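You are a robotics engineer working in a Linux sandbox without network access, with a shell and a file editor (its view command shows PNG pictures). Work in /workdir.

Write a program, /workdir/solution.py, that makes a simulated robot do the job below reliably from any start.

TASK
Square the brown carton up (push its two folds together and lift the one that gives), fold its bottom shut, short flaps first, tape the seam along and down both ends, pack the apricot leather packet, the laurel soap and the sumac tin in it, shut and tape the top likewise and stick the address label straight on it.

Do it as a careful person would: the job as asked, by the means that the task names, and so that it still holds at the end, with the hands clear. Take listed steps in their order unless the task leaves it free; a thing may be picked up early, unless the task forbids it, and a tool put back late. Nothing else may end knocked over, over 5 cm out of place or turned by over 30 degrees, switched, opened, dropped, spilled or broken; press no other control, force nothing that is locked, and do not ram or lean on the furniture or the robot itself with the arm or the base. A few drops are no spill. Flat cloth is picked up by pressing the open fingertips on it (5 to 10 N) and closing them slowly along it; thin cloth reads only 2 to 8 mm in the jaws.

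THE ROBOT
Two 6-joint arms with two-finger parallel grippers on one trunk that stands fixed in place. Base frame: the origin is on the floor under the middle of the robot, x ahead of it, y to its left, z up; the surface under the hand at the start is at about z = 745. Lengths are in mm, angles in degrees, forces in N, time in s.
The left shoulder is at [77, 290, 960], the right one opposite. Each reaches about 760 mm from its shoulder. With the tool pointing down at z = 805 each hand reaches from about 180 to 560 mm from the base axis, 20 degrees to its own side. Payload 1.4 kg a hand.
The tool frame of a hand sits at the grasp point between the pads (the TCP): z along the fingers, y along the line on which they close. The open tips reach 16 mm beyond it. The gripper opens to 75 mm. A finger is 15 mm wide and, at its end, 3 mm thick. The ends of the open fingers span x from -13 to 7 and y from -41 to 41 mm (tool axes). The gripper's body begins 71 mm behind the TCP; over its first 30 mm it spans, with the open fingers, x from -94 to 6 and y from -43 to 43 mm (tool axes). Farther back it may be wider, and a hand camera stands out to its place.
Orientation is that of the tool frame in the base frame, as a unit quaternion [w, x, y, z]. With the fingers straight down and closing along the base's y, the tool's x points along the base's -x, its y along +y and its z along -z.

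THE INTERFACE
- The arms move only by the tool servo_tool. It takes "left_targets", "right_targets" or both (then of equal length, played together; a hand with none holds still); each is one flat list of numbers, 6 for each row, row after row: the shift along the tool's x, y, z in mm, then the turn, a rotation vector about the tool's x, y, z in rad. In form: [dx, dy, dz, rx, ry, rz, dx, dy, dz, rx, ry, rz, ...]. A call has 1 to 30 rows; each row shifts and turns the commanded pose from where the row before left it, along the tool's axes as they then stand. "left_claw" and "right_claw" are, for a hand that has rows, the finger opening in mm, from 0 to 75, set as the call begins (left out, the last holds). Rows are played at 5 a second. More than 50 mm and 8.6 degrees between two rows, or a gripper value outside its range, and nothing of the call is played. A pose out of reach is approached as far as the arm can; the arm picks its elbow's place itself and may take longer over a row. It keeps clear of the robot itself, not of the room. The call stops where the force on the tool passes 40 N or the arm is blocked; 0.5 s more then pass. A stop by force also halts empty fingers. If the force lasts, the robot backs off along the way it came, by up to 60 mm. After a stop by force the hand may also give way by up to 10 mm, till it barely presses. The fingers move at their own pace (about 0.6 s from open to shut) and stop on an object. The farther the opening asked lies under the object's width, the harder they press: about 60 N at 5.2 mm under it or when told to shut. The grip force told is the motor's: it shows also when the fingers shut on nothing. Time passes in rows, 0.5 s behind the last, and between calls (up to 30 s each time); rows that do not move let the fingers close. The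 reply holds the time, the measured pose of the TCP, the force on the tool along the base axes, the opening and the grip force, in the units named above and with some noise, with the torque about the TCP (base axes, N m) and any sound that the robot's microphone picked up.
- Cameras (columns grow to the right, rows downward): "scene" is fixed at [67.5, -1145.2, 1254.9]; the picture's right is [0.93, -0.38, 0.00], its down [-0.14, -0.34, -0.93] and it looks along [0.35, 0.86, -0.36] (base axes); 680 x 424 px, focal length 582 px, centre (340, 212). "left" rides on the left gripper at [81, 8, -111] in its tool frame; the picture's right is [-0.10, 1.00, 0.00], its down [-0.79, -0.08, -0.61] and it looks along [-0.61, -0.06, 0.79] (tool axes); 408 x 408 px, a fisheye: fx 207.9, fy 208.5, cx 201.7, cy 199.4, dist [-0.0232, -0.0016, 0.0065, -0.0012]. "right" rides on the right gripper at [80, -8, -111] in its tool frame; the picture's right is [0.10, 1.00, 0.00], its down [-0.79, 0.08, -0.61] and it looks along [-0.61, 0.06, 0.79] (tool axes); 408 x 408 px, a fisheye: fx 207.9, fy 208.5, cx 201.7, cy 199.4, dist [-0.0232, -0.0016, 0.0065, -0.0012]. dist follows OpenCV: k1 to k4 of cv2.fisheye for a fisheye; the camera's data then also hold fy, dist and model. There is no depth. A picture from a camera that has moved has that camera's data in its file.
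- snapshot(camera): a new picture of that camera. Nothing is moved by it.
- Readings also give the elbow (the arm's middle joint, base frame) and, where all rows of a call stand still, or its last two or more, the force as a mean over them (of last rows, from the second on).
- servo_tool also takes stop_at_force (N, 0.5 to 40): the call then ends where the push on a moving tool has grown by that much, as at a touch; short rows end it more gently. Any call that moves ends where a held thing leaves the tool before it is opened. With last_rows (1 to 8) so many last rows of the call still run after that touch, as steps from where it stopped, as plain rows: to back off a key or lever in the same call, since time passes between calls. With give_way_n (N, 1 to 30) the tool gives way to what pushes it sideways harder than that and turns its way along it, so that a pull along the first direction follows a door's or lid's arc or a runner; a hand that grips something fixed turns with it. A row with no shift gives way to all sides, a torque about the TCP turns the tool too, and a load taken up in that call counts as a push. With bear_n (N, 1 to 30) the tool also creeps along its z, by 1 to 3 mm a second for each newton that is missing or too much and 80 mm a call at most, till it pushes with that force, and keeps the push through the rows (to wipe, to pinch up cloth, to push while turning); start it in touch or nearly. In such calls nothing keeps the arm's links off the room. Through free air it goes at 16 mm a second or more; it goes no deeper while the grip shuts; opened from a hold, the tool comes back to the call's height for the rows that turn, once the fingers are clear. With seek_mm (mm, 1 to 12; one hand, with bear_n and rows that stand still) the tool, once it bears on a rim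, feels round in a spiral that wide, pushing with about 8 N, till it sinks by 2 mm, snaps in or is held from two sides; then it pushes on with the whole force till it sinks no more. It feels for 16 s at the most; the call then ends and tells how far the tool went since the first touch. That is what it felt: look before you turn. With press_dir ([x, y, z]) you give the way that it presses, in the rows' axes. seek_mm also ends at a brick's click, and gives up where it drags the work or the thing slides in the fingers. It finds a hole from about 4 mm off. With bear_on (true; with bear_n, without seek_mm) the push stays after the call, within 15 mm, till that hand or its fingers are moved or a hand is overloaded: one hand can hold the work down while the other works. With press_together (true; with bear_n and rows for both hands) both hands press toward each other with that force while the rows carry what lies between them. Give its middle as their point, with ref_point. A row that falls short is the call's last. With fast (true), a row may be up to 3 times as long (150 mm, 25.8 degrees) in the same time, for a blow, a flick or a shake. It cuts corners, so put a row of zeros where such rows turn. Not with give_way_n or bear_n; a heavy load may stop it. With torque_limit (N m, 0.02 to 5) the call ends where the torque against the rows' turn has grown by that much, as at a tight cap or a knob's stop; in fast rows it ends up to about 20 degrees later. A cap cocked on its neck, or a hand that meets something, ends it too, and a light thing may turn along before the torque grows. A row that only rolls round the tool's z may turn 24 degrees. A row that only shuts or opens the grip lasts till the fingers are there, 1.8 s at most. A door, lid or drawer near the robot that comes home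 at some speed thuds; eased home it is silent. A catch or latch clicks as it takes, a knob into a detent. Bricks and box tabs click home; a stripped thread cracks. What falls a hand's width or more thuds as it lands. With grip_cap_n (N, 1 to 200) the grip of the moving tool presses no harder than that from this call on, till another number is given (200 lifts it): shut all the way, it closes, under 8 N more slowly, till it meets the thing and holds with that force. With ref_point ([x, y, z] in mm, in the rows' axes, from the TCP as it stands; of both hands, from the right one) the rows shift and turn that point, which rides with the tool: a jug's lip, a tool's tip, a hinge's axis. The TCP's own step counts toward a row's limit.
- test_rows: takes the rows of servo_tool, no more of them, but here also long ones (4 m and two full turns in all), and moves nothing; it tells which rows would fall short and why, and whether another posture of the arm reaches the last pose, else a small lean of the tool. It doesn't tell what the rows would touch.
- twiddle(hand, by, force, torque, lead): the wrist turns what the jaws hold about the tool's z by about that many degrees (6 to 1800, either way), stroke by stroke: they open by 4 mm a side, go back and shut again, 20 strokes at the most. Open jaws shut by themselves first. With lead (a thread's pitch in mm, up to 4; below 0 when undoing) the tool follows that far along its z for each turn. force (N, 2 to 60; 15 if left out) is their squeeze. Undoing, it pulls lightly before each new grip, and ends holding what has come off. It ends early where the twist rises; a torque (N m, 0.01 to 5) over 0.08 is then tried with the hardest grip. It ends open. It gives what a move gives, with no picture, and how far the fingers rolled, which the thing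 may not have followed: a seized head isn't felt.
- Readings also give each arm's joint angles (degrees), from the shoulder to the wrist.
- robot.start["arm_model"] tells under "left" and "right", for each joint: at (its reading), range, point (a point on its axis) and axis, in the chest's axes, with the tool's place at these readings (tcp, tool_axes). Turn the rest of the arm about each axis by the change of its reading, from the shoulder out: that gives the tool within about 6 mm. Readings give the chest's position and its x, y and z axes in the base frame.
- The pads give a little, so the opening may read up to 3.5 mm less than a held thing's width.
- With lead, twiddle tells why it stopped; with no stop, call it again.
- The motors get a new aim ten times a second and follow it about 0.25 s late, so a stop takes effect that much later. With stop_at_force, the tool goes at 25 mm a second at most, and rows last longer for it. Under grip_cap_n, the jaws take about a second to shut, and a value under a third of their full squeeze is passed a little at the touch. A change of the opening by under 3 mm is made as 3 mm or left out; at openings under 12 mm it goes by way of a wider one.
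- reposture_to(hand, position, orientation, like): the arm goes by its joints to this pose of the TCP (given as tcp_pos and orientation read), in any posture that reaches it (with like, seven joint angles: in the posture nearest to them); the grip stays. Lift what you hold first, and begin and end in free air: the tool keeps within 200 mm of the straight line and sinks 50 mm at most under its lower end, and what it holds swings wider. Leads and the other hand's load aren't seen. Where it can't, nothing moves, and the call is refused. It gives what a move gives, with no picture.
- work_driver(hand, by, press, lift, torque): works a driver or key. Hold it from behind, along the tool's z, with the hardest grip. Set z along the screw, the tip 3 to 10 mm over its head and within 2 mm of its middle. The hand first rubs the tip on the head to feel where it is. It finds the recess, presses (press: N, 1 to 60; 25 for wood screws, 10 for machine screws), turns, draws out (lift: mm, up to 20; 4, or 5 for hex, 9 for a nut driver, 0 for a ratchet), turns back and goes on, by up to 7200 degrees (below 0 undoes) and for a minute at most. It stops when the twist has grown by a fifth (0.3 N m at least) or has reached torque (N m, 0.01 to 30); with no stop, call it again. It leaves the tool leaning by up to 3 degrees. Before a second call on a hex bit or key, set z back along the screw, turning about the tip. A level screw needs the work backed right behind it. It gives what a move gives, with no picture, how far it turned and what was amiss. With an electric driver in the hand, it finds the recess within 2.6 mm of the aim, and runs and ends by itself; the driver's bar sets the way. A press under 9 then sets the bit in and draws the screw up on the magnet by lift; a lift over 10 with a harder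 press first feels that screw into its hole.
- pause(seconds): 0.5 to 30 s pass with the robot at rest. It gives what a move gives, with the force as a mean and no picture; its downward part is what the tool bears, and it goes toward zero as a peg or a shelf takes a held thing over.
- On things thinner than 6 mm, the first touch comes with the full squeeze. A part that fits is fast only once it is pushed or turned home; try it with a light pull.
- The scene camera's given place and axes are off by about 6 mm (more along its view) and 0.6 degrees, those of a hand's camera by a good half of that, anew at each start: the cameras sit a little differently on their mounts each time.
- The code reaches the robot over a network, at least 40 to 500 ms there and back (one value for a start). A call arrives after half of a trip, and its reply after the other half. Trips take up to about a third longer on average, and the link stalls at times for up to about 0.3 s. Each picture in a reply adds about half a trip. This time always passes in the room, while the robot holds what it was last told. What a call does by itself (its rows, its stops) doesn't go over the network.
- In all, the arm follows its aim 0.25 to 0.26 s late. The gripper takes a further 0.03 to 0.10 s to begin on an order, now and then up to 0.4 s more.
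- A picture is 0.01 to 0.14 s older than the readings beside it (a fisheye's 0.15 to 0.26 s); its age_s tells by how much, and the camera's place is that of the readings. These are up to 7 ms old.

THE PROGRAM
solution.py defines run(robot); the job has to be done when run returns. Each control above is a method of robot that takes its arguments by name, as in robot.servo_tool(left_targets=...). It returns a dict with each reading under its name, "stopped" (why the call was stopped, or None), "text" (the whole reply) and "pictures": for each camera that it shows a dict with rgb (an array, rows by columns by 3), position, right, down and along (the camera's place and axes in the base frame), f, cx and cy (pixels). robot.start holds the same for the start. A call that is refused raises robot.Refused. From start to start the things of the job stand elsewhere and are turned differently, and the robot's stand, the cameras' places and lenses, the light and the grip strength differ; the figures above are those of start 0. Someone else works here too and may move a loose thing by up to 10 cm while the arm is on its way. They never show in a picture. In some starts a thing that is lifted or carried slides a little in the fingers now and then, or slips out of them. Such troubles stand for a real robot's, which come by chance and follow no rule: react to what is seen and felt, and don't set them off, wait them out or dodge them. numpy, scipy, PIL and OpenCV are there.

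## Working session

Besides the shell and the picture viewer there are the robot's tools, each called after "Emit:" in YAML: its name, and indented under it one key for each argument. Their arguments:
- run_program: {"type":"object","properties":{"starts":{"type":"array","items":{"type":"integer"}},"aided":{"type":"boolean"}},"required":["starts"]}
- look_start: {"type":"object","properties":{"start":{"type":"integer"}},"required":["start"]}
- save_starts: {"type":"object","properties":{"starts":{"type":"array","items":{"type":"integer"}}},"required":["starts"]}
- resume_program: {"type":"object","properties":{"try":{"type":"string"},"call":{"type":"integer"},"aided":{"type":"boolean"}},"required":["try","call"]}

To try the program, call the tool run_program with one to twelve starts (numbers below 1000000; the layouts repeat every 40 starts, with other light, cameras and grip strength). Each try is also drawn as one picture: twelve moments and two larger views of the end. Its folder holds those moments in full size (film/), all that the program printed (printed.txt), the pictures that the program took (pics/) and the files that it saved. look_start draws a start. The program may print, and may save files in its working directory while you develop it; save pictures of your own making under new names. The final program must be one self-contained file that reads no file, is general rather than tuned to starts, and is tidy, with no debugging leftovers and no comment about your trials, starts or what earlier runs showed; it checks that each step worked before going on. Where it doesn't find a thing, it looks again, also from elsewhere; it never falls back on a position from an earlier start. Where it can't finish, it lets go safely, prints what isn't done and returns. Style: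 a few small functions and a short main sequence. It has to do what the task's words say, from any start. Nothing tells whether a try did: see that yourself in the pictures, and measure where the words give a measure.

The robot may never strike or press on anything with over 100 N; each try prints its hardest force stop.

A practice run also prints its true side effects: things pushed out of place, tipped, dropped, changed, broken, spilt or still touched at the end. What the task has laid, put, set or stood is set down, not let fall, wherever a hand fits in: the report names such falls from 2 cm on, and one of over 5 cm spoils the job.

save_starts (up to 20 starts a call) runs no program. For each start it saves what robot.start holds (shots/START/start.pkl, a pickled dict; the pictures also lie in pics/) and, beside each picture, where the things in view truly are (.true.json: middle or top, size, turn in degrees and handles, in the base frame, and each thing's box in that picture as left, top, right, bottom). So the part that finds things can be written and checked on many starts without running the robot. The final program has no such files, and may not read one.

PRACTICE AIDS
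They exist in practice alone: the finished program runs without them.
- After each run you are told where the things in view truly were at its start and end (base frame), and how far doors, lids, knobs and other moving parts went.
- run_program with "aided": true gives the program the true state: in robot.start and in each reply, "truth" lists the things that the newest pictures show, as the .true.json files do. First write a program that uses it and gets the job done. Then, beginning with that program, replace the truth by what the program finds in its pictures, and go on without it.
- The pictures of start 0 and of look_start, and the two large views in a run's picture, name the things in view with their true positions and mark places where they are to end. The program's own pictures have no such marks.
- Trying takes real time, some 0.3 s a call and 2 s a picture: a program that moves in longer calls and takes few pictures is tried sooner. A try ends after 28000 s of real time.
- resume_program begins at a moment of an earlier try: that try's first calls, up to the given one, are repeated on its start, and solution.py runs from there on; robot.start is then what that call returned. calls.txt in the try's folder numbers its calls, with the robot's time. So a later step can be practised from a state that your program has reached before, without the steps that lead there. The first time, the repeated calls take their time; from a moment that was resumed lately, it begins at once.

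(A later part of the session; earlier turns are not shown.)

```bash
cd /workdir; cat src/a_core.py
```

```text
"""Erects a flat carton, tapes its bottom, packs it, tapes its top and labels it."""
import itertools
import re

import cv2
import numpy as np
from scipy.optimize import least_squares
from scipy.spatial.transform import Rotation

SIDES = ("left", "right")
TABLE = 745.0
UP = np.array([0.0, 0.0, 1.0])
DOWN = np.diag([-1.0, 1.0, -1.0])
REST = [0, 9, 99, 72, 90, 0]


class Trouble(Exception):
    """A step did not work and could not be put right."""


# ---------------------------------------------------------------- geometry

def unit(v):
    v = np.asarray(v, float)
    return v / np.linalg.norm(v)


def turn(axis, degrees):
    return cv2.Rodrigues(unit(axis) * np.radians(degrees))[0]


def rx(degrees):
    return turn([1, 0, 0], degrees)


def ry(degrees):
    return turn([0, 1, 0], degrees)


def rz(degrees):
    return turn([0, 0, 1], degrees)


def pose(p=(0, 0, 0), R=np.eye(3)):
    T = np.eye(4)
    T[:3, :3], T[:3, 3] = R, p
    return T


def inv(T):
    return pose(-T[:3, :3].T @ T[:3, 3], T[:3, :3].T)


def at(T, points):
    return np.asarray(points, float) @ T[:3, :3].T + T[:3, 3]


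def shifted(T, by):
    return pose(T[:3, 3] + by, T[:3, :3])


def rotvec(R):
    return Rotation.from_matrix(R).as_rotvec()


def nudged(T, x):
    """T turned by x[:3] (degrees) and shifted by x[3:], both in its own axes."""
    return T @ pose(x[3:6], cv2.Rodrigues(np.radians(x[:3]))[0])


def blend(A, B, s):
    spin = cv2.Rodrigues(s * rotvec(A[:3, :3].T @ B[:3, :3]))[0]
    return pose(A[:3, 3] + s * (B[:3, 3] - A[:3, 3]), A[:3, :3] @ spin)


def gap(A, B):
    """Distance (mm) and angle (degrees) between two poses."""
    return np.linalg.norm(A[:3, 3] - B[:3, 3]), np.degrees(np.linalg.norm(rotvec(A[:3, :3].T @ B[:3, :3])))


def axes(z, x):
    """The rotation with this z axis, and its x axis as near to x as can be."""
    z = unit(z)
    x = unit(np.asarray(x, float) - z * np.dot(z, x))
    return np.column_stack([x, np.cross(z, x), z])


def heading(v):
    return np.degrees(np.arctan2(v[1], v[0]))


def wrap(degrees, period=360):
    return (degrees + period / 2) % period - period / 2


def block(T, *size):
    """An obstacle: the pose of its middle and its half sizes."""
    return T, np.array(size) / 2


def hand(bearing, tilt, roll=0):
    """A hand that points down, is rolled, and is then tilted to point toward the bearing."""
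    return rz(bearing) @ ry(-tilt) @ rz(roll) @ DOWN


def tip(p, R, x=-1.0, y=0.0):
    """The pose of a hand whose fingertips are at p."""
    return pose(np.asarray(p, float) - R @ [x, y, 16], R)


def back(T, distance):
    return T @ pose([0, 0, -distance])


def other(side):
    return SIDES[side == "left"]


# ---------------------------------------------------------------- arms

class Arm:
    """Kinematics of one arm, with the difference between its motors and its links."""

    JOINTS = [0, 1, 3, 4, 5, 6]
    FLEX = np.array([0, 0.055, 0.055, 0.27, 0.44, 0])  # degrees per N m
    PLAY = np.array([0, 0, 0, 0.09, 0.08, 0])
    LAG = np.array([0.12, 0.04, 0.02, 0.02, 0.04, 0.05])  # of the links behind the motors
    GIVE = np.degrees(1 / np.array([80, 80, 80, 10, 10, 10]))  # of the motors, in degrees per N m
    DRAG = np.array([0.12, 0.4, 0.25, 0.25, 0.25, 0.18])  # by how many degrees friction holds each joint back
    FINGER = [(-1, 0, 10, 6), (-6, 1, -4, 10), (-10, 2, -22, 13), (-30, 3, -24, 11), (-15, 8, -46, 18),
              (-50, 4, -46, 15)]

    def __init__(self, start, side):
        model = start["arm_model"][side]
        self.side = side
        self.zero, self.range, self.point, self.axis = (
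            np.array(model[key], float)[self.JOINTS] for key in ("at", "range", "point", "axis"))
        self.axis /= np.linalg.norm(self.axis, axis=1, keepdims=True)
        self.twist = np.zeros((6, 4, 4))
        self.twist[:, :3, :3] = np.cross(np.eye(3), self.axis[:, None])
        self.twist[:, :3, 3] = np.cross(self.point, self.axis)
        self.tool = pose(model["tcp"], axes(model["tool_axes"][2], model["tool_axes"][0]))
        self.chest = pose(start["chest position"], axes(start["chest axes"][2], start["chest axes"][0]))
        self.offset = np.zeros(6)
        self.mount = np.zeros(6)
        self.rise = 0.0
        self.tint = np.zeros(3)
        self.carry()
        self.reread(start)

    def carry(self, weight=0.0, centre=(0, 0, 0), contact=(0, 0, 0), load=()):
        """Tells what the hand holds: its weight, and in the tool's axes its centre, pushing point and spheres."""
        self.weight, self.centre, self.contact, self.load = weight, centre, contact, list(load)

    def chain(self, q):
        """The tool's pose, and a point and the direction of every joint's axis; q may hold many postures."""
        angles = np.radians(q - self.zero)[..., None, None]
        links = np.eye(4) + np.sin(angles) * self.twist + (1 - np.cos(angles)) * (self.twist @ self.twist)
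        frames = [self.chest @ links[..., 0, :, :]]
        for i in range(1, 6):
            frames.append(frames[-1] @ links[..., i, :, :])
        frames = np.stack(frames, -3)
        points = (frames[..., :3, :3] @ self.point[..., None])[..., 0] + frames[..., :3, 3]
        return frames[..., 5, :, :] @ self.tool, points, (frames[..., :3, :3] @ self.axis[..., None])[..., 0]

    def balls(self, q):
        """Centres and radii of spheres that cover the hand, what it holds and the arm."""
        F, p, dirs = self.chain(np.atleast_2d(q))
        hand = [(81, 8 if self.side == "left" else -8, -111, 23), (20, 0, -118, 10), (45, 0, -116, 10)]
        hand += [(-44, 0, z, 32) for z in (-100, -130, -166)]
        hand += [(x, y, -72, 24) for x in (-18, -45, -73) for y in (-21, 21)]
        hand += [(x, k * (self.width / 2 + y), z, r) for k in (-1, 1) for x, y, z, r in self.FINGER]
        hand = np.array(hand + self.load)
        centres = [hand[:, :3] @ F[:, :3, :3].transpose(0, 2, 1) + F[:, None, :3, 3], p[:, 4:5] + 10 * dirs[:, 4:5],
                   np.linspace(p[:, 3], p[:, 2], 7, axis=1), np.linspace(p[:, 2], p[:, 1], 6, axis=1)[:, :4]]
        return np.concatenate(centres, 1), np.r_[hand[:, 3], 36, 38, [35] * 6, [43] * 4]

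    def fk(self, q):
        return self.chain(q)[0]

    def limits(self):
        return (self.range + self.offset[:, None] + [2.5, -2.5]).T

    def ik(self, T, q):
        """Joint angles for the pose, starting from q, and by how much they miss it."""
        low, high = self.limits()
        for _ in range(40):
            F, points, dirs = self.chain(q)
            miss = np.r_[T[:3, 3] - F[:3, 3], 200 * cv2.Rodrigues(T[:3, :3] @ F[:3, :3].T)[0].ravel()]
            if np.linalg.norm(miss) < 0.1:
                break
            J = np.vstack([np.cross(dirs, F[:3, 3] - points).T, 200 * dirs.T])
            step = np.degrees(np.linalg.solve(J.T @ J + 20 * np.eye(6), J.T @ miss))
            q, before = np.clip(q + step * min(1, 25 / np.abs(step).max()), low, high), q
            if np.abs(q - before).max() < 0.003:
                break
        return q, np.linalg.norm(miss)

    def sag(self, q):
        """How far the links bend under their own weight, in degrees at each joint."""
        F, p, dirs = self.chain(q)
        centres = np.array([(p[1] + p[2]) / 2, (p[2] + p[3]) / 2, p[4], p[5], at(F, [-44, 0, -100])])
        weights = np.outer([1.5, 1.0, 0.45, 0.4, 0.6], -9.81e-3 * UP)
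        torque = np.array([np.cross(centres[max(j - 1, 0):] - p[j], weights[max(j - 1, 0):]).sum(0) @ dirs[j]
                           for j in range(6)])
        return self.FLEX * torque + self.PLAY * np.tanh(torque / 0.08)

    def read(self, reply):
        w, x, y, z = reply[self.side + "_orientation"]
        self.told = pose(reply[self.side + "_tcp_pos"] + self.rise * UP, Rotation.from_quat([x, y, z, w]).as_matrix())
        self.motors = np.array(reply[self.side + "_joint angles"], float)[self.JOINTS]
        self.force = np.array(reply.get(self.side + "_mean force", reply[self.side + "_wrist_force"]), float)
        self.width = reply[self.side + "_grip_width"]

    def reread(self, reply):
        """Takes the measured pose as the commanded one, as the robot does after a stop."""
        self.read(reply)
        self.sent, self.aim, self.push, self.sense = self.told, self.motors, np.zeros(3), np.zeros(6)
        self.rebase()

    def lift(self, by):
        """Raises the frame in which true poses are told."""
        self.rise += by
        self.chest, self.told, self.sent = (shifted(T, by * UP) for T in (self.chest, self.told, self.sent))
        self.rebase()

    def rebase(self):
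        self.q = self.links() + self.offset
        self.goal = self.true()

    def strain(self):
        """The torque that each motor gives beyond the arm's own weight and friction."""
        return (self.aim - self.motors - self.sense * self.DRAG) / self.GIVE

    def links(self):
        return self.motors + self.sag(self.motors) - self.FLEX * self.strain() - self.LAG * self.sense

    def true(self):
        """Where the tool really is."""
        return self.fk(self.links() + self.offset) @ inv(self.fk(self.motors)) @ self.told

    def felt(self):
        """The force that the hand exerts, from how far its motors lag."""
        F, points, dirs = self.chain(self.links() + self.offset)
        torque = self.strain() - np.cross(dirs, at(F, self.centre) - points) @ (self.weight * UP) / 1000
        trust = self.GIVE / self.DRAG
        levers = np.cross(dirs, at(F, self.contact) - points) / 1000
        return np.linalg.lstsq(levers * trust[:, None], torque * trust, rcond=None)[0]

    def bearing(self, p):
        """The direction in which a place lies from this arm's shoulder."""
        return heading(np.asarray(p)[:2] - self.point[0, :2])

    def aim_for(self, row):
        """The motors' aim for a row: the links' angles, the tool's push and the way each joint is turning."""
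        q, push, sense = np.split(row, [6, 9])
        F, points, dirs = self.chain(q)
        torque = sum(np.cross(dirs, at(F, point) - points) @ force / 1000
                     for point, force in ((self.contact, push), (self.centre, self.weight * UP)))
        return q - self.offset - self.sag(q) + torque * (self.GIVE + self.FLEX) + sense * (self.DRAG + self.LAG)

    def order(self, row):
        return self.fk(self.aim_for(row))

    def row(self):
        return np.r_[self.q, self.push, self.sense]


class Robot:
    """Moves the hands through true poses."""

    def __init__(self, robot):
        self.robot = robot
        self.arm = {side: Arm(robot.start, side) for side in SIDES}
        self.reply = robot.start
        self.known = {}
        self.room = {"table": [block(pose([600, 0, TABLE - 100]), 1000, 2000, 200)],
                     "trunk": [block(pose([0, 0, 785]), 330, 1000, 200)]}

    def spaces(self, points, without=()):
        """The distance of each point from the nearest thing in the room."""
        T, half = map(np.array, zip(*[b for name, parts in self.room.items() if name not in without for b in parts]))
        out = np.abs((points.reshape(-1, 3) - T[:, None, :3, 3]) @ T[:, :3, :3]) - half[:, None]
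        apart = np.linalg.norm(np.maximum(out, 0), axis=-1) + np.minimum(out.max(-1), 0)
        return apart.min(0).reshape(points.shape[:-1])

    def apart(self, side, q):
        """For each posture, the least room between this arm and the other."""
        (centres, radii), arm = self.arm[side].balls(q), self.arm[other(side)]
        others, widths = arm.balls(arm.q)
        return (np.linalg.norm(centres[:, :, None] - others[0], axis=-1) - radii[:, None] - widths).min((1, 2)) - 10

    def clearance(self, side, q, without=()):
        """For each posture, the least room between this arm and the things or the other arm."""
        centres, radii = self.arm[side].balls(q)
        room = (self.spaces(centres, without) - radii).min(1)
        return room if other(side) in without else np.minimum(room, self.apart(side, q))

    def ease(self, side, poses, without=()):
        """How well the hand gets through the poses: its least room in mm, less where joints near their limits."""
        arm = self.arm[side]
        try:
            rows = [self.posture(side, poses[0])]
        except Trouble:
            return -999
        for T in poses[1:]:
            q, miss = arm.ik(T, rows[-1])
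            if miss > 3:
                return -999
            rows.append(q)
        low, high = arm.limits()
        return min(self.clearance(side, np.array(rows), without).min(), 3 * np.minimum(rows - low, high - rows).min())

    def choose(self, side, ways, without=(), enough=20, least=0):
        """The first of the ways (lists of poses) that has room enough, else the one with the most."""
        best = (least, None)
        for way in ways:
            best = max(best, (self.ease(side, way, without), way), key=lambda pair: pair[0])
            if best[0] >= enough:
                break
        if best[1] is None:
            raise Trouble(f"the {side} hand has no room to work")
        return best[1]

    def route(self, side, end, margin=22):
        """Postures that lead the arm to the end posture, clear of everything."""
        arm, rng = self.arm[side], np.random.default_rng(0)
        s = np.linspace(0, 1, 41)
        ends = self.clearance(side, np.array([arm.q, end])) - 1
        need = np.minimum(margin, np.minimum(ends[0] + 60 * s, ends[1] + 60 * (1 - s)))
        waves = np.sin(np.outer(s, [1, 2, 3]) * np.pi)
        best, bends, (low, high) = (np.inf, None, None), np.zeros((3, 6)), arm.limits()
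        for n in range(1500):
            trial = bends + min(n, 1) * rng.normal(0, rng.choice([2, 6, 16]), (3, 6)) / [[1], [2], [3]]
            way = np.clip(np.linspace(arm.q, end, 41) + waves @ trial, low + 4 * waves[:, :1], high - 4 * waves[:, :1])
            lack = np.maximum(need - self.clearance(side, way), 0)
            cost = lack.sum() + 0.3 * np.linalg.norm(np.diff(way, axis=0), axis=1).sum()
            if cost < best[0]:
                best, bends = (cost, lack.max(), way), trial
            if best[1] < 1 or best[1] < 5 and n > 200:
                break
        if best[1] > margin / 2:
            raise Trouble(f"the {side} hand finds no free way to {arm.fk(end)[:3, 3].round()}")
        count = int(np.abs(np.diff(best[2], axis=0)).max() * 40 / 7) + 2
        return [np.array([np.interp(t, s, joint) for joint in best[2].T]) for t in np.linspace(0, 1, count)[1:]]

    def go(self, side, to, claw=None, hold=0):
        """Brings one hand through free air to a pose or a posture."""
        if claw is not None and abs(claw - self.arm[side].width) > 3:
            self.grip(side, claw, 3)
        way = self.route(side, self.posture(side, to) if np.ndim(to) == 2 else np.array(to, float))
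        if not self.play({side: way + way[-1:] * hold}, {}):
            raise Trouble(f"the {side} hand was stopped on its way")

    def meet(self, left, right, claws=(None, None)):
        """Brings both hands to their poses, one after the other; the right one makes way first if it has to."""
        if self.apart("left", self.posture("left", left))[0] < 30:
            self.go("right", REST)
        self.go("left", left, claws[0])
        self.go("right", right, claws[1])

    def move(self, left=None, right=None, speed=150, spin=38, hold=0, **options):
        """Moves along straight lines through the poses; tells whether it got to the end."""
        ways = {s: w if isinstance(w, list) else [w] for s, w in zip(SIDES, (left, right)) if w is not None}
        now = {s: self.arm[s].goal for s in ways}
        rows = {s: [] for s in ways}
        for i in range(max(map(len, ways.values()))):
            to = {s: w[min(i, len(w) - 1)] for s, w in ways.items()}
            n = int(np.ceil(max(5 * max(np.divide(gap(now[s], to[s]), (speed, spin))) for s in ways) - 0.01)) or 1
            for s in ways:
                rows[s] += [blend(now[s], to[s], (k + 1) / n) for k in range(n)]
            now = to
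        return self.play({s: self.solve(s, r + r[-1:] * hold) for s, r in rows.items()}, options)

    def solve(self, side, poses):
        arm, rows = self.arm[side], []
        q = arm.q
        for T in poses:
            q, miss = arm.ik(T, q)
            if miss > 12:
                raise Trouble(f"the {side} hand cannot reach {T[:3, 3].round()}")
            rows.append(q)
        return rows

    def swing(self, left=None, right=None, hold=0, **options):
        """Moves through free air by the joints, to poses or to joint angles."""
        ends = {s: self.posture(s, w) if np.ndim(w) == 2 else np.array(w, float)
                for s, w in zip(SIDES, (left, right)) if w is not None}
        n = int(max(np.abs(q - self.arm[s].q).max() for s, q in ends.items()) / 8) + 1
        return self.play({s: list(np.linspace(self.arm[s].q, q, n + 1)[1:]) + [q] * hold for s, q in ends.items()},
                         options)

    def posture(self, side, T):
        arm = self.arm[side]
        for seed in (arm.q, *([20, 10, 90, 50, 90, roll] for roll in (0.0, 90.0, -90.0))):
            q, miss = arm.ik(T, np.array(seed))
            if miss < 3:
                return q
        raise Trouble(f"the {side} hand cannot reach {T[:3, 3].round()}")

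    def play(self, rows, options):
        """Sends rows of joint angles, split into steps and calls that the servo accepts."""
        steps = {s: [] for s in rows}
        last = {s: (self.arm[s].row(), self.arm[s].sent) for s in rows}
        for s, angles in rows.items():
            arm = self.arm[s]
            pushes = np.linspace(arm.push, options.pop(s + "_push", arm.push), len(angles) + 1)
            senses = [arm.sense]
            for step in np.diff([arm.q, *angles], axis=0):
                senses.append(np.clip(senses[-1] + step / 0.12, -1, 1))
            rows[s] = np.hstack([angles, pushes[1:], senses[1:]])
        for row in zip(*rows.values()):
            ends = {s: (r, self.arm[s].order(r)) for s, r in zip(rows, row)}
            n = int(max(max(np.divide(gap(last[s][1], ends[s][1]), (46, 8))) for s in rows)) + 1
            for s in rows:
                between = np.linspace(last[s][0], ends[s][0], n + 1)[1:-1]
                steps[s] += [(r, self.arm[s].order(r)) for r in between] + [ends[s]]
            last = ends
        count = len(next(iter(steps.values())))
        return all(self.send({s: steps[s][first:first + 30] for s in rows}, options) for first in range(0, count, 30))

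    def send(self, steps, options):
        call = dict(options)
        for side, part in steps.items():
            poses = [self.arm[side].sent] + [T for _, T in part]
            call[side + "_targets"] = [float(v) for A, B in zip(poses, poses[1:]) for D in [inv(A) @ B]
                                       for v in (*D[:3, 3], *rotvec(D[:3, :3]))]
        self.reply = reply = self.robot.servo_tool(**call)
        short = re.findall(r"(\w+) hand out of reach[^\n]*?\(row (\d+):[^\n]*?short by ([\d.]+) mm", reply["text"])
        for side, arm in self.arm.items():
            arm.read(reply)
            if reply["stopped"]:
                arm.reread(reply)
            elif side in steps:
                k = int(short[0][1]) - 1 if short else len(steps[side]) - 1
                before = steps[side][k - 1] if k else (arm.row(), arm.sent)
                row, T = steps[side][k]
                lost = sum(float(mm) for hand, _, mm in short if hand == side) / (gap(before[1], T)[0] + 1e-6)
                row, arm.sent = row + min(lost, 1) * (before[0] - row), blend(T, before[1], min(lost, 1))
                arm.q, arm.push, arm.sense = np.split(row, [6, 9])
                arm.goal, arm.aim = arm.fk(arm.q), arm.aim_for(row)
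        return not (reply["stopped"] or short)

    def grip(self, side, width, rows=4, **options):
        self.move(**{side: self.arm[side].goal, side + "_claw": float(width)}, hold=rows - 1, **options)
        return self.arm[side].width

    def settle(self, side, T, within=1.5):
        """Moves to the pose in free air and makes up for the joints' friction."""
        arm = self.arm[side]
        self.move(**{side: T})
        for _ in range(2):
            off, tilt = gap(arm.true(), T)
            if off > within or tilt > 1:
                self.move(**{side: arm.goal @ inv(arm.true()) @ T})

    def look(self, name):
        picture = self.robot.snapshot(camera=name)["pictures"][name]
        return View(picture, self.arm.get(name), self.arm.values())


# ---------------------------------------------------------------- cameras

class View:
    """A picture with its camera; a hand's camera follows the arm's calibration."""

    def __init__(self, picture, arm, arms):
        self.rgb = np.ascontiguousarray(picture["rgb"])
        self.f = np.array([picture["f"], picture.get("fy", picture["f"])])
        self.c = np.array([picture["cx"], picture["cy"]])
        self.k = np.r_[picture["dist"][::-1], 1] if picture.get("model") == "fisheye" else None
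        self.T = pose(picture["position"], axes(picture["along"], picture["right"]))
        self.arm, self.balls = arm, [a.balls(a.links() + a.offset) for a in arms if a is not arm]
        if arm:
            self.q, self.opening = arm.links(), arm.width
            self.on_tool = inv(arm.fk(arm.motors)) @ shifted(self.T, arm.rise * UP)
            self.place()

    def place(self):
        self.hand = self.arm.fk(self.q + self.arm.offset)
        self.T = nudged(self.hand @ self.on_tool, self.arm.mount)

    def pixels(self, points):
        X = (np.asarray(points, float) - self.T[:3, 3]) @ self.T[:3, :3]
        if self.k is None:
            return X[..., :2] / np.maximum(X[..., 2:], 1e-3) * self.f + self.c
        r = np.linalg.norm(X[..., :2], axis=-1, keepdims=True) + 1e-9
        angle = np.minimum(np.arctan2(r, X[..., 2:]), 1.5)
        return X[..., :2] / r * angle * np.polyval(self.k, angle ** 2) * self.f + self.c

    def bearings(self, uv):
        """Unit rays in the camera's own axes."""
        m = (np.asarray(uv, float) - self.c) / self.f
        r = np.linalg.norm(m, axis=-1, keepdims=True) + 1e-9
        angle = np.arctan(r) if self.k is None else r
        for _ in range(0 if self.k is None else 5):
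            angle = r / np.polyval(self.k, angle ** 2)
        return np.concatenate([m / r * np.sin(angle), np.cos(angle)], -1)

    def on_level(self, uv, z):
        ray = self.bearings(uv) @ self.T[:3, :3].T
        return self.T[:3, 3] + ray * (z - self.T[2, 3]) / np.minimum(ray[..., 2:], -1e-3)

    def clear(self):
        """1 where the picture shows the room rather than the hand or the lens's rim."""
        mask = np.ones(self.rgb.shape[:2], np.uint8)
        for centres, radii in self.balls:
            far = np.linalg.norm(centres[0] - self.T[:3, 3], axis=1)
            for uv, r in zip(self.pixels(centres[0]), 1.1 * self.f[0] * radii / far):
                cv2.circle(mask, np.clip(uv, -999, 1999).astype(int).tolist(), int(r) + 1, 0, -1)
        if self.arm:
            rows, cols = np.indices(mask.shape)
            mask[np.hypot(cols - self.c[0], rows - self.c[1]) > 212] = 0
            y = self.opening / 2
            parts = [[(x, s * w, z) for x, z, thick in ((9, 18, 6), (-15, 18, 6), (10, -66, 34), (-96, -66, 30))
                      for w in (y - 3, y + thick)] for s in (-1, 1)]
            parts.append([(x, w, z) for x in (12, -96) for w in (-48, 48) for z in (-60, -100)])
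            parts.append([(x, w, z) for x in (-6, -80) for w in (-34, 34) for z in (-90, -200)])
            for corners in map(np.array, parts):
                cloud = np.linspace(corners[:, None], corners[None], 5).reshape(-1, 3)
                cv2.fillConvexPoly(mask, cv2.convexHull(self.pixels(at(self.hand, cloud)).astype(np.int32)), 0)
        return mask


# ---------------------------------------------------------------- calibration

def matched_rays(views):
    """Features seen in two views: the views' indices and the ray in each."""
    sift, found = cv2.SIFT_create(contrastThreshold=0.012, enable_precise_upscale=True), []
    for view in views:
        mask = cv2.erode(view.clear(), np.ones((9, 9), np.uint8))
        keys, d = sift.detectAndCompute(cv2.cvtColor(view.rgb, cv2.COLOR_RGB2GRAY), mask)
        small = np.array([key.size < 9 for key in keys])
        found.append((view.bearings([key.pt for key in keys])[small], np.sqrt(d / d.sum(1, keepdims=True))[small]))
    out = []
    for i, (a, da) in enumerate(found):
        for j, (b, db) in enumerate(found[:i]):
            dist = np.sqrt(np.maximum(2 - 2 * da @ db.T, 0))
            k, two = dist.argmin(1), np.partition(dist, 1, axis=1)[:, :2]
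            normal = np.cross(unit(views[j].T[:3, 3] - views[i].T[:3, 3]), a @ views[i].T[:3, :3].T)
            good = (two[:, 0] < 0.75 * two[:, 1]) & (dist.argmin(0)[k] == np.arange(len(k)))
            good &= np.abs((normal * (b[k] @ views[j].T[:3, :3].T)).sum(1)) < 0.25
            out += [(i, j, a[m], b[k[m]]) for m in np.flatnonzero(good)]
    return [np.array(column) for column in zip(*out)]


def calibrate(arms, views):
    """Fits the joints' offsets and the cameras' mounts so that the views agree with each other."""
    i, j, a, b = matched_rays(views)
    spread = np.tile([0.6, 0.3, 0.4, 1.5, 1.5, 4, 0.3, 0.3, 0.3, 3, 3, 6], 2)

    def misfit(x):
        for arm, values in zip(arms, (x * spread).reshape(2, 2, 6)):
            arm.offset, arm.mount = values
        for view in views:
            view.place()
        T = np.array([view.T for view in views])
        ra, rb = np.einsum("nij,nj->ni", T[i, :3, :3], a), np.einsum("nij,nj->ni", T[j, :3, :3], b)
        na, nb = (np.cross(T[j, :3, 3] - T[i, :3, 3], r) for r in (ra, rb))
        return 208 * (na * rb).sum(1) / np.sqrt((na ** 2).sum(1) + (nb ** 2).sum(1))

    x = np.zeros(24)
    for scale in (12, 6, 3, 2, 1, 1, 0.6, 0.6, 0.6):
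        r = misfit(x)
        J = np.column_stack([(misfit(x + 1e-3 * e) - r) / 1e-3 for e in np.eye(24)])
        step = np.zeros(24)
        for _ in range(6):
            w = 1 / (1 + ((r + J @ step) / scale) ** 2) / (3 * scale) ** 2
            step = -np.linalg.solve(J.T * w @ J + np.eye(24), J.T * w @ r + x)
        x += step
    agreeing = np.count_nonzero(np.abs(misfit(x)) < 1)
    for arm in arms:
        arm.rebase()
    return agreeing
```

```bash
cd /workdir; cat src/e_carton.py src/g_fold.py dev/devkit.py dev/e28.py
```

```text
# ---------------------------------------------------------------- the carton's shape

# The carton's frame lies in its middle: x along the long walls, z toward the end that is worked on.
WALLS = ("far", "near", "left", "right")
BOARD = 3.6
FINGERS = np.array([(x, k * y, z) for z in np.linspace(16, -58, 16) for k in (-1, 1)
                    for thick in [np.interp(z, [-58, -30, -10, 16], [22, 15, 5, 3])]
                    for x, y in ((5, 0), (z - 22, 0), (5, thick), (z - 22, min(thick, 6)), (max(z - 22, -25), thick))])


def wall(B, name, corner=90.0):
    """A frame in the middle of a wall's inner face, with y outward; corner is the angle between the walls."""
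    half = B @ pose(R=rz(180 * (name in ("near", "right"))))
    if name in ("left", "right"):
        return half @ pose(rz(corner) @ [75, 0, 0])
    return half @ pose([110, 0, 0], rz(corner - 180))


def flap(B, name, angle, corner=90.0, end=1):
    """A frame on a flap's outer face at its hinge, with y outward and z along the flap; 90 degrees is shut."""
    hinge = 55.5 if name in ("left", "right") else 52
    return wall(B, name, corner) @ pose(R=ry(90 - 90 * end)) @ pose([0, 0, hinge], rx(angle)) @ pose([0, BOARD, 0])


def panels(B, upper, lower, corner=90.0):
    """The four walls and the eight flaps, at these angles, as blocks."""
    sizes = (150, 150, 220, 220)
    parts = [block(wall(B, name, corner) @ pose([0, BOARD / 2, 0]), size + 4, BOARD, 111 if size > 200 else 104)
             for name, size in zip(WALLS, sizes)]
    return parts + [block(flap(B, name, angle, corner, end) @ pose([0, -BOARD / 2, 37.5]), size - 6, BOARD, 75)
                    for end, angles in ((1, upper), (-1, lower)) for name, size, angle in zip(WALLS, sizes, angles)]


def tube(C, corner):
    """The frame of a carton that lies on its front wall, whose frame is C."""
    return C @ pose([0, 0, BOARD], rx(90)) @ pose(rz(corner) @ [75, 0, 0])


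def touching(F, R, radius, along=0.0, finger=0, opening=0.0):
    """The pose in which one finger (or both, when shut) rests on the flap F with its tip this far from the hinge."""
    points = (FINGERS[finger * FINGERS[:, 1] >= 0] - [-1, 0, 16]) @ (F[:3, :3].T @ R).T
    return tip(at(F, [along, -points[points[:, 2] + radius < 77, 1].min(), radius]), R, y=finger * opening / 2)


# ---------------------------------------------------------------- standing the carton up and folding its flaps

def pinch(F, skew, depth, along=0.0, camera=-1):
    """The pose of a hand that holds the flap F from above; its camera is on this side, its tips lean the other way."""
    z = ry(camera * skew) @ -UP
    return F @ tip([along, -BOARD / 2, depth], axes(z, [camera, 0, 0]))


def note_box(bot, B, upper, lower=None, corner=None):
    known = bot.known
    known.update(box=B, upper=np.array(upper, float), lower=known["lower"] if lower is None else lower,
                 corner=known["corner"] if corner is None else corner)
    bot.room["carton"] = panels(B, known["upper"], known["lower"], known["corner"])


def see_box(bot, sides=SIDES, spread=8, bend=6):
    """Measures where the carton stands, how square it is and how its upper flaps stand."""
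    def model(x):
        return panels(moved(B, x), upper + x[5:], lower, corner + x[4])

    B, upper, lower, corner = (bot.known[key] for key in ("box", "upper", "lower", "corner"))
    views = look_round(bot, at(B, [0, 0, 50]), sides)
    x, quality = fit(views, model, (spread, spread, spread / 2, 2, 4, *[bend] * 4))
    note_box(bot, moved(B, x), upper + x[5:], corner=corner + x[4])
    return quality


def stand_up(bot):
    """Takes the carton by its bent flap and stands it on its top flaps, bottom up."""
    def holding(B, sag=0):
        return pinch(flap(B, "left", bent - sag, corner), 38, 38)

    corner, bent = bot.known["corner"], bot.known["bent"]
    start, end = tube(bot.known["carton"], corner), pose([435, -70, TABLE + 130.5], rz(14))
    bot.meet(back(holding(start), 70), REST, (50, None))
    bot.move(left=holding(start), speed=60)
    print("grip", bot.grip("left", 0, 6, grip_cap_n=30))
    bot.arm["left"].carry(0.8, at(inv(holding(start)), start[:3, 3]))
    way, turns = [], [heading(B[:3, 0]) for B in (start, end)]
    for s in np.linspace(0, 1, 9):
        B = pose(blend(start, end, s)[:3, 3] + np.sin(np.pi * s) * np.array([-40, 60, 0]),
                 rz(turns[0] + s ** 1.5 * (turns[1] - turns[0])) @ rx(90 - 90 * s))
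        B[2, 3] = TABLE + 30 + np.abs(B[2, :3]) @ [114, 79, 131]
        way.append(holding(B, 4 * s))
    bot.move(left=way, speed=100, spin=25, hold=3)
    bot.move(left=shifted(holding(end, 2), 3 * UP), speed=30)
    bot.arm["left"].carry()
    bot.move(left=shifted(holding(end), 2 * UP), hold=2)
    bot.grip("left", 40, grip_cap_n=200)
    bot.move(left=back(holding(end), 60))
    note_box(bot, end, (0, 0, bent, 0), (0, 0, 0, 0))
    see_box(bot)


def hold_flap(bot, name, skew, camera, along=0):
    """Pinches an upper flap with the left hand, to keep the carton in its place."""
    B, upper, corner = (bot.known[key] for key in ("box", "upper", "corner"))
    grip = pinch(flap(B, name, upper[WALLS.index(name)], corner), skew, 41, along, camera)
    bot.meet(back(grip, 60), REST, (34, None))
    bot.move(left=grip, speed=60)
    if bot.grip("left", 0, 5) < 1.5:
        raise Trouble(f"the {name} flap is not between the fingers")


def let_go(bot, side, width=34, away=60):
    bot.move(**{side: bot.arm[side].goal, side + "_push": 0 * UP})
    bot.grip(side, width)
    bot.move(**{side: back(bot.arm[side].goal, away)})
    bot.arm[side].carry()


def error(arm):
    """How far the point where the hand pushes lies from where it is meant to be."""
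    return at(arm.true(), arm.contact) - at(arm.goal, arm.contact)


def bend(bot, side, name, turns, play=0):
    """Pushes a flap inward while the other hand holds the carton, keeps it there till it has set, and lets it back.

    The turns are the hand's bearing, tilt and roll at the start, half way and at the end. A short flap is pushed with
    shut fingers and folded far enough to spring back to level; a long one is pushed with one finger's pad.
    """
    def touch(angle):
        R = B[:3, :3] @ hand(*(np.interp(angle, [0, to / 2, to], values) for values in zip(*turns)))
        slack = play * np.clip((100 - angle) / 20, -1, 1) * np.clip(angle / 15, 0, 1) * B[:3, 0]
        return shifted(touching(flap(B, name, angle, corner), R, 56, 9 * short, finger, opening), give + slack)

    def press(angle, aside=0):
        """Tells by how many degrees the flap lags."""
        F, force = flap(B, name, angle, corner), np.interp(angle - upper[k], [0, 22, 90, 155], [0, 4.6, 4.6, 3.6])
        down = np.interp(angle, [-10, 15, 50], [0, 1.5 if short else 3, 0])
        push = F[:3, :3] @ [aside, -force * (1 if short else 1.5) - more, -down]
        if holder.width < 10:
            holder.contact = at(inv(holder.goal), at(touch(angle), pusher.contact))
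        if not bot.move(**{side: touch(angle), side + "_push": push, other(side): holder.goal,
                           other(side) + "_push": -push * [0.8, 0.8, 0]}, speed=45):
            raise Trouble(f"the {name} flap does not fold")
        moved_by = error(holder) * [1, 1, 0] - give
        give[:] += 0.7 * moved_by
        lag = (error(pusher) - moved_by) @ F[:3, 1]
        snap(bot, f"{name} {angle:.0f} lag {lag:.0f} {more:.1f}")
        return lag

    B, corner, upper = (bot.known[key] for key in ("box", "corner", "upper"))
    pusher, holder, k, more, give = bot.arm[side], bot.arm[other(side)], WALLS.index(name), 0, np.zeros(3)
    short, to, opening, finger = (True, 158, 0, 0) if k < 2 else (False, 90, 28, 1 if side == "left" else -1)
    pusher.carry(contact=(-1, finger * opening / 2, 14))
    if pusher.width < 10 and gap(pusher.goal, touch(upper[k]))[0] < 40:
        bot.grip(side, opening)
    else:
        bot.go(side, back(touch(upper[k] - 10), 35), opening)
    bot.move(**{side: touch(upper[k] - 10)}, speed=60)
    for angle in [*np.linspace(upper[k] + 10, to, int((to - upper[k]) / 14)), to]:
        lag = press(angle)
        for aside in (2.5, -2.5, 4, -4):
            if 93 < angle < 125 and lag > 9:
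                lag = press(angle, aside)
        more = np.clip(more + 0.08 * lag, -1.5, 2)
    bot.robot.pause(seconds=25)
    upper[k] = 0.6 * to
    note_box(bot, B, upper)
    way = [touch(angle) for angle in np.linspace(to, 0.6 * to - 12, 5)]
    bot.move(**{side: way[1], other(side): holder.goal}, left_push=0 * UP, right_push=0 * UP, speed=60)
    bot.move(**{side: way[2:] + [shifted(way[-1], 25 * UP)]}, speed=80)
    pusher.carry()
    snap(bot, "free")


def fold_short(bot):
    hold_flap(bot, "near", 44, 1, 18)
    bend(bot, "right", "far", [(4, 50, 0), (13, 19, 0), (0, 18, 0)])
    let_go(bot, "left")
    hold_flap(bot, "left", 20, -1)
    bend(bot, "right", "near", [(0, 10, 0)] * 3, play=4)


def fold_long(bot):
    bend(bot, "right", "right", [(45, 32, -42)] * 3)
    B = bot.known["box"]
    stop = tip(at(B, [0, -85, 43]), B[:3, :3] @ hand(90, 37))
    bot.arm["right"].carry(contact=(-8, 0, 8))
    bot.go("right", shifted(stop, -25 * B[:3, 1]), 70)
    bot.move(right=stop, speed=50)
    bend(bot, "left", "left", [(-45, 30, 42)] * 3)
    bot.move(right=shifted(stop, -25 * B[:3, 1]))
    bot.arm["right"].carry()
    print(see_box(bot), bot.known["upper"], bot.known["corner"])

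# ---- development only
import pickle, os, time
np.set_printoptions(precision=1, suppress=True, linewidth=200)
class Spy:
    """counts calls, logs replies"""
    def __init__(s, robot): s.r = robot; s.start = robot.start; s.n = 0; s.log = []; s.Refused = getattr(robot, 'Refused', Exception)
    def __getattr__(s, name):
        def call(**a):
            r = getattr(s.r, name)(**a); s.n += 1; s.last = r
            s.log.append((s.n, name, {k: v for k, v in r.items() if k != 'pictures'}))
            if r.get('stopped') or 'out of reach' in r['text']: print('  call', s.n, 'STOP', r['stopped'] or [l for l in r['text'].split('\n') if 'reach' in l])
            for l in r['text'].split('\n'):
                if 'sound' in l or 'heard' in l or 'microphone' in l: print('  call', s.n, l)
            return r
        return call
VIEWS = []
_look = Robot.look
def _spy_look(self, name):
    v = _look(self, name); v.n = self.robot.n; v.name = name; v.truth = self.robot.last.get('truth'); v.hands = {s: a.true() for s, a in self.arm.items()}
    if v.arm: v.motors, v.sense, v.aim = v.arm.motors, v.arm.sense, v.arm.aim
    VIEWS.append(v); return v
Robot.look = _spy_look
_send = Robot.send
def _spy_send(self, steps, options):
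    ok = _send(self, steps, options); self.robot.log[-1][2]['sent'] = {s: a.sent for s, a in self.arm.items()}
    return ok
Robot.send = _spy_send
def view_dict(v):
    d = dict(v.__dict__); d['arm'] = v.arm.side if v.arm else None; return d
def dump(g):
    pickle.dump(dict(views=[view_dict(v) for v in VIEWS], log=g.robot.log, arms={s: a.__dict__ for s, a in g.arm.items()}), open('log.pkl', 'wb'))
def checkpoint(g, name, **state):
    pickle.dump(dict(n=g.robot.n, arms={s: dict(a.__dict__) for s, a in g.arm.items()}, state=state, room=g.room, known=g.known), open(f'ck_{name}.pkl', 'wb'))
    print('checkpoint', name, 'at call', g.robot.n)
def fix_arm(a):
    a.twist = np.zeros((6, 4, 4)); a.twist[:, :3, :3] = np.cross(np.eye(3), a.axis[:, None]); a.twist[:, :3, 3] = np.cross(a.point, a.axis)
    a.load = getattr(a, 'load', []); a.rise = getattr(a, 'rise', 0.); a.tint = getattr(a, 'tint', np.array([.24, .36, 4.58]))
def restore(robot, path):
    d = pickle.load(open(path, 'rb')); g = Robot.__new__(Robot); g.robot = Spy(robot); g.robot.n = d['n']; g.reply = robot.start; g.arm = {}
    g.room = Robot(robot).room if 'arm_model' in robot.start else Robot(type('S', (), dict(start=pickle.load(open('/workdir/shots/0/start.pkl', 'rb'))))).room
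    g.room.update(d.get('room', {})); g.known = d.get('known', {})
    for s in SIDES:
        g.arm[s] = Arm.__new__(Arm); g.arm[s].push = np.zeros(3); g.arm[s].sense = np.zeros(6); g.arm[s].carry(); g.arm[s].__dict__.update(d['arms'][s])
        fix_arm(g.arm[s])
        if 'aim' not in d['arms'][s]: g.arm[s].aim = g.arm[s].aim_for(g.arm[s].row())
    return g, d['state']
def tell(g, tag=''):
    out = [tag]
    for s, a in g.arm.items():
        out.append(f"{s[0]} {a.true()[:3,3].round()} e{(a.true()[:3,3]-a.goal[:3,3]).round()} a{gap(a.true(),a.goal)[1]:.0f} F{a.force.round()} w{a.width:.0f}")
    print(g.robot.n, *out)
SHORT = {'back bottom flap': 'Bb', 'front bottom flap': 'Fb', 'left bottom flap': 'Lb', 'right bottom flap': 'Rb', 'back top flap': 'Bt', 'front top flap': 'Ft', 'left top flap': 'Lt', 'right top flap': 'Rt', 'left wall': 'L', 'right wall': 'R', 'back wall': 'B'}
KNOWN = {}
def carton_truth(g, tag=''):
    out = []
    for t in g.robot.last.get('truth') or []:
        KNOWN[t['name']] = t
        n = t['name'].replace('brown carton', '').strip()
        if n in SHORT: out.append(f"{SHORT[n]}{t['now']:.0f}")
        elif n == '': out.append(f"C{np.array(t['centre']).astype(int)}y{t['yaw']:.0f}t{t.get('tilt')}")
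    print('   ', tag, *sorted(out))
def snap(g, tag='', cams=('scene',)):
    for c in cams: v = g.look(c); v.tag = tag
    tell(g, tag); carton_truth(g)
def tip_at(g, s, x=-1.0, y=0.0): return at(g.arm[s].true(), [x, y, 16])

def aim(g, side, eye, target, up=(1, 0, 0), off=22):
    """tool pose whose camera is at eye and has the target 'off' degrees above the picture's centre"""
    z = unit(np.subtract(target, eye)); R = axes(z, -np.asarray(up, float)) @ ry(37.6 - off)
    return pose(np.asarray(eye, float) - R @ [81, 8 if side == 'left' else -8, -111], R)
def tell(g, tag=''):
    out = [tag]
    for s, a in g.arm.items():
        if s in QUIET: continue
        out.append(f"{s[0]} {at(a.true(), a.contact).round()} e{(at(a.true(), a.contact)-at(a.goal, a.contact)).round()} a{gap(a.true(),a.goal)[1]:.0f} P{a.felt()} w{a.width:.0f}")
    print(g.robot.n, *out)
QUIET = set()
def carton_truth(g, tag='', seen={}):
    out = []
    for t in g.robot.last.get('truth') or []:
        KNOWN[t['name']] = t
        n = t['name'].replace('brown carton', '').strip()
        if n in SHORT: k, s = SHORT[n], f"{t['now']:.0f}"
        elif n == '' or 'tray' not in n and n != 'inside': k, s = n[-5:] or 'C', f"{np.array(t['centre']).astype(int)}y{t['yaw']:.0f}t{t.get('tilt')}"
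        else: continue
        if seen.get(k) != s.replace('-0', '0'): out.append(k + s)
        seen[k] = s.replace('-0', '0')
    if out: print('   ', tag, *sorted(out))
_fit = fit
def fit(views, model, spread):
    x, q = _fit(views, model, spread); FITS.append(([v.n for v in views], model(x), model(0 * x)))
    if VERBOSE: print('      fit', [v.n for v in views][-4:], x, round(q, 2))
    return x, q
FITS = []; VERBOSE = True
_dump = dump
def dump(g):
    _dump(g); pickle.dump(FITS, open('fits.pkl', 'wb'))
def stages(robot, *steps, ck=None):
    global VERBOSE
    g = restore(robot, f'/workdir/runs/{ck}.pkl')[0] if ck else Robot(Spy(robot))
    try:
        for step in steps:
            VERBOSE = step is not survey
            step(g); checkpoint(g, step.__name__); tell(g); carton_truth(g)
    except Trouble as e:
        print('TROUBLE', e); snap(g, 'trouble')
    finally: dump(g)
def run(robot): stages(robot, fold_long, ck='057_start14/ck_near')
```

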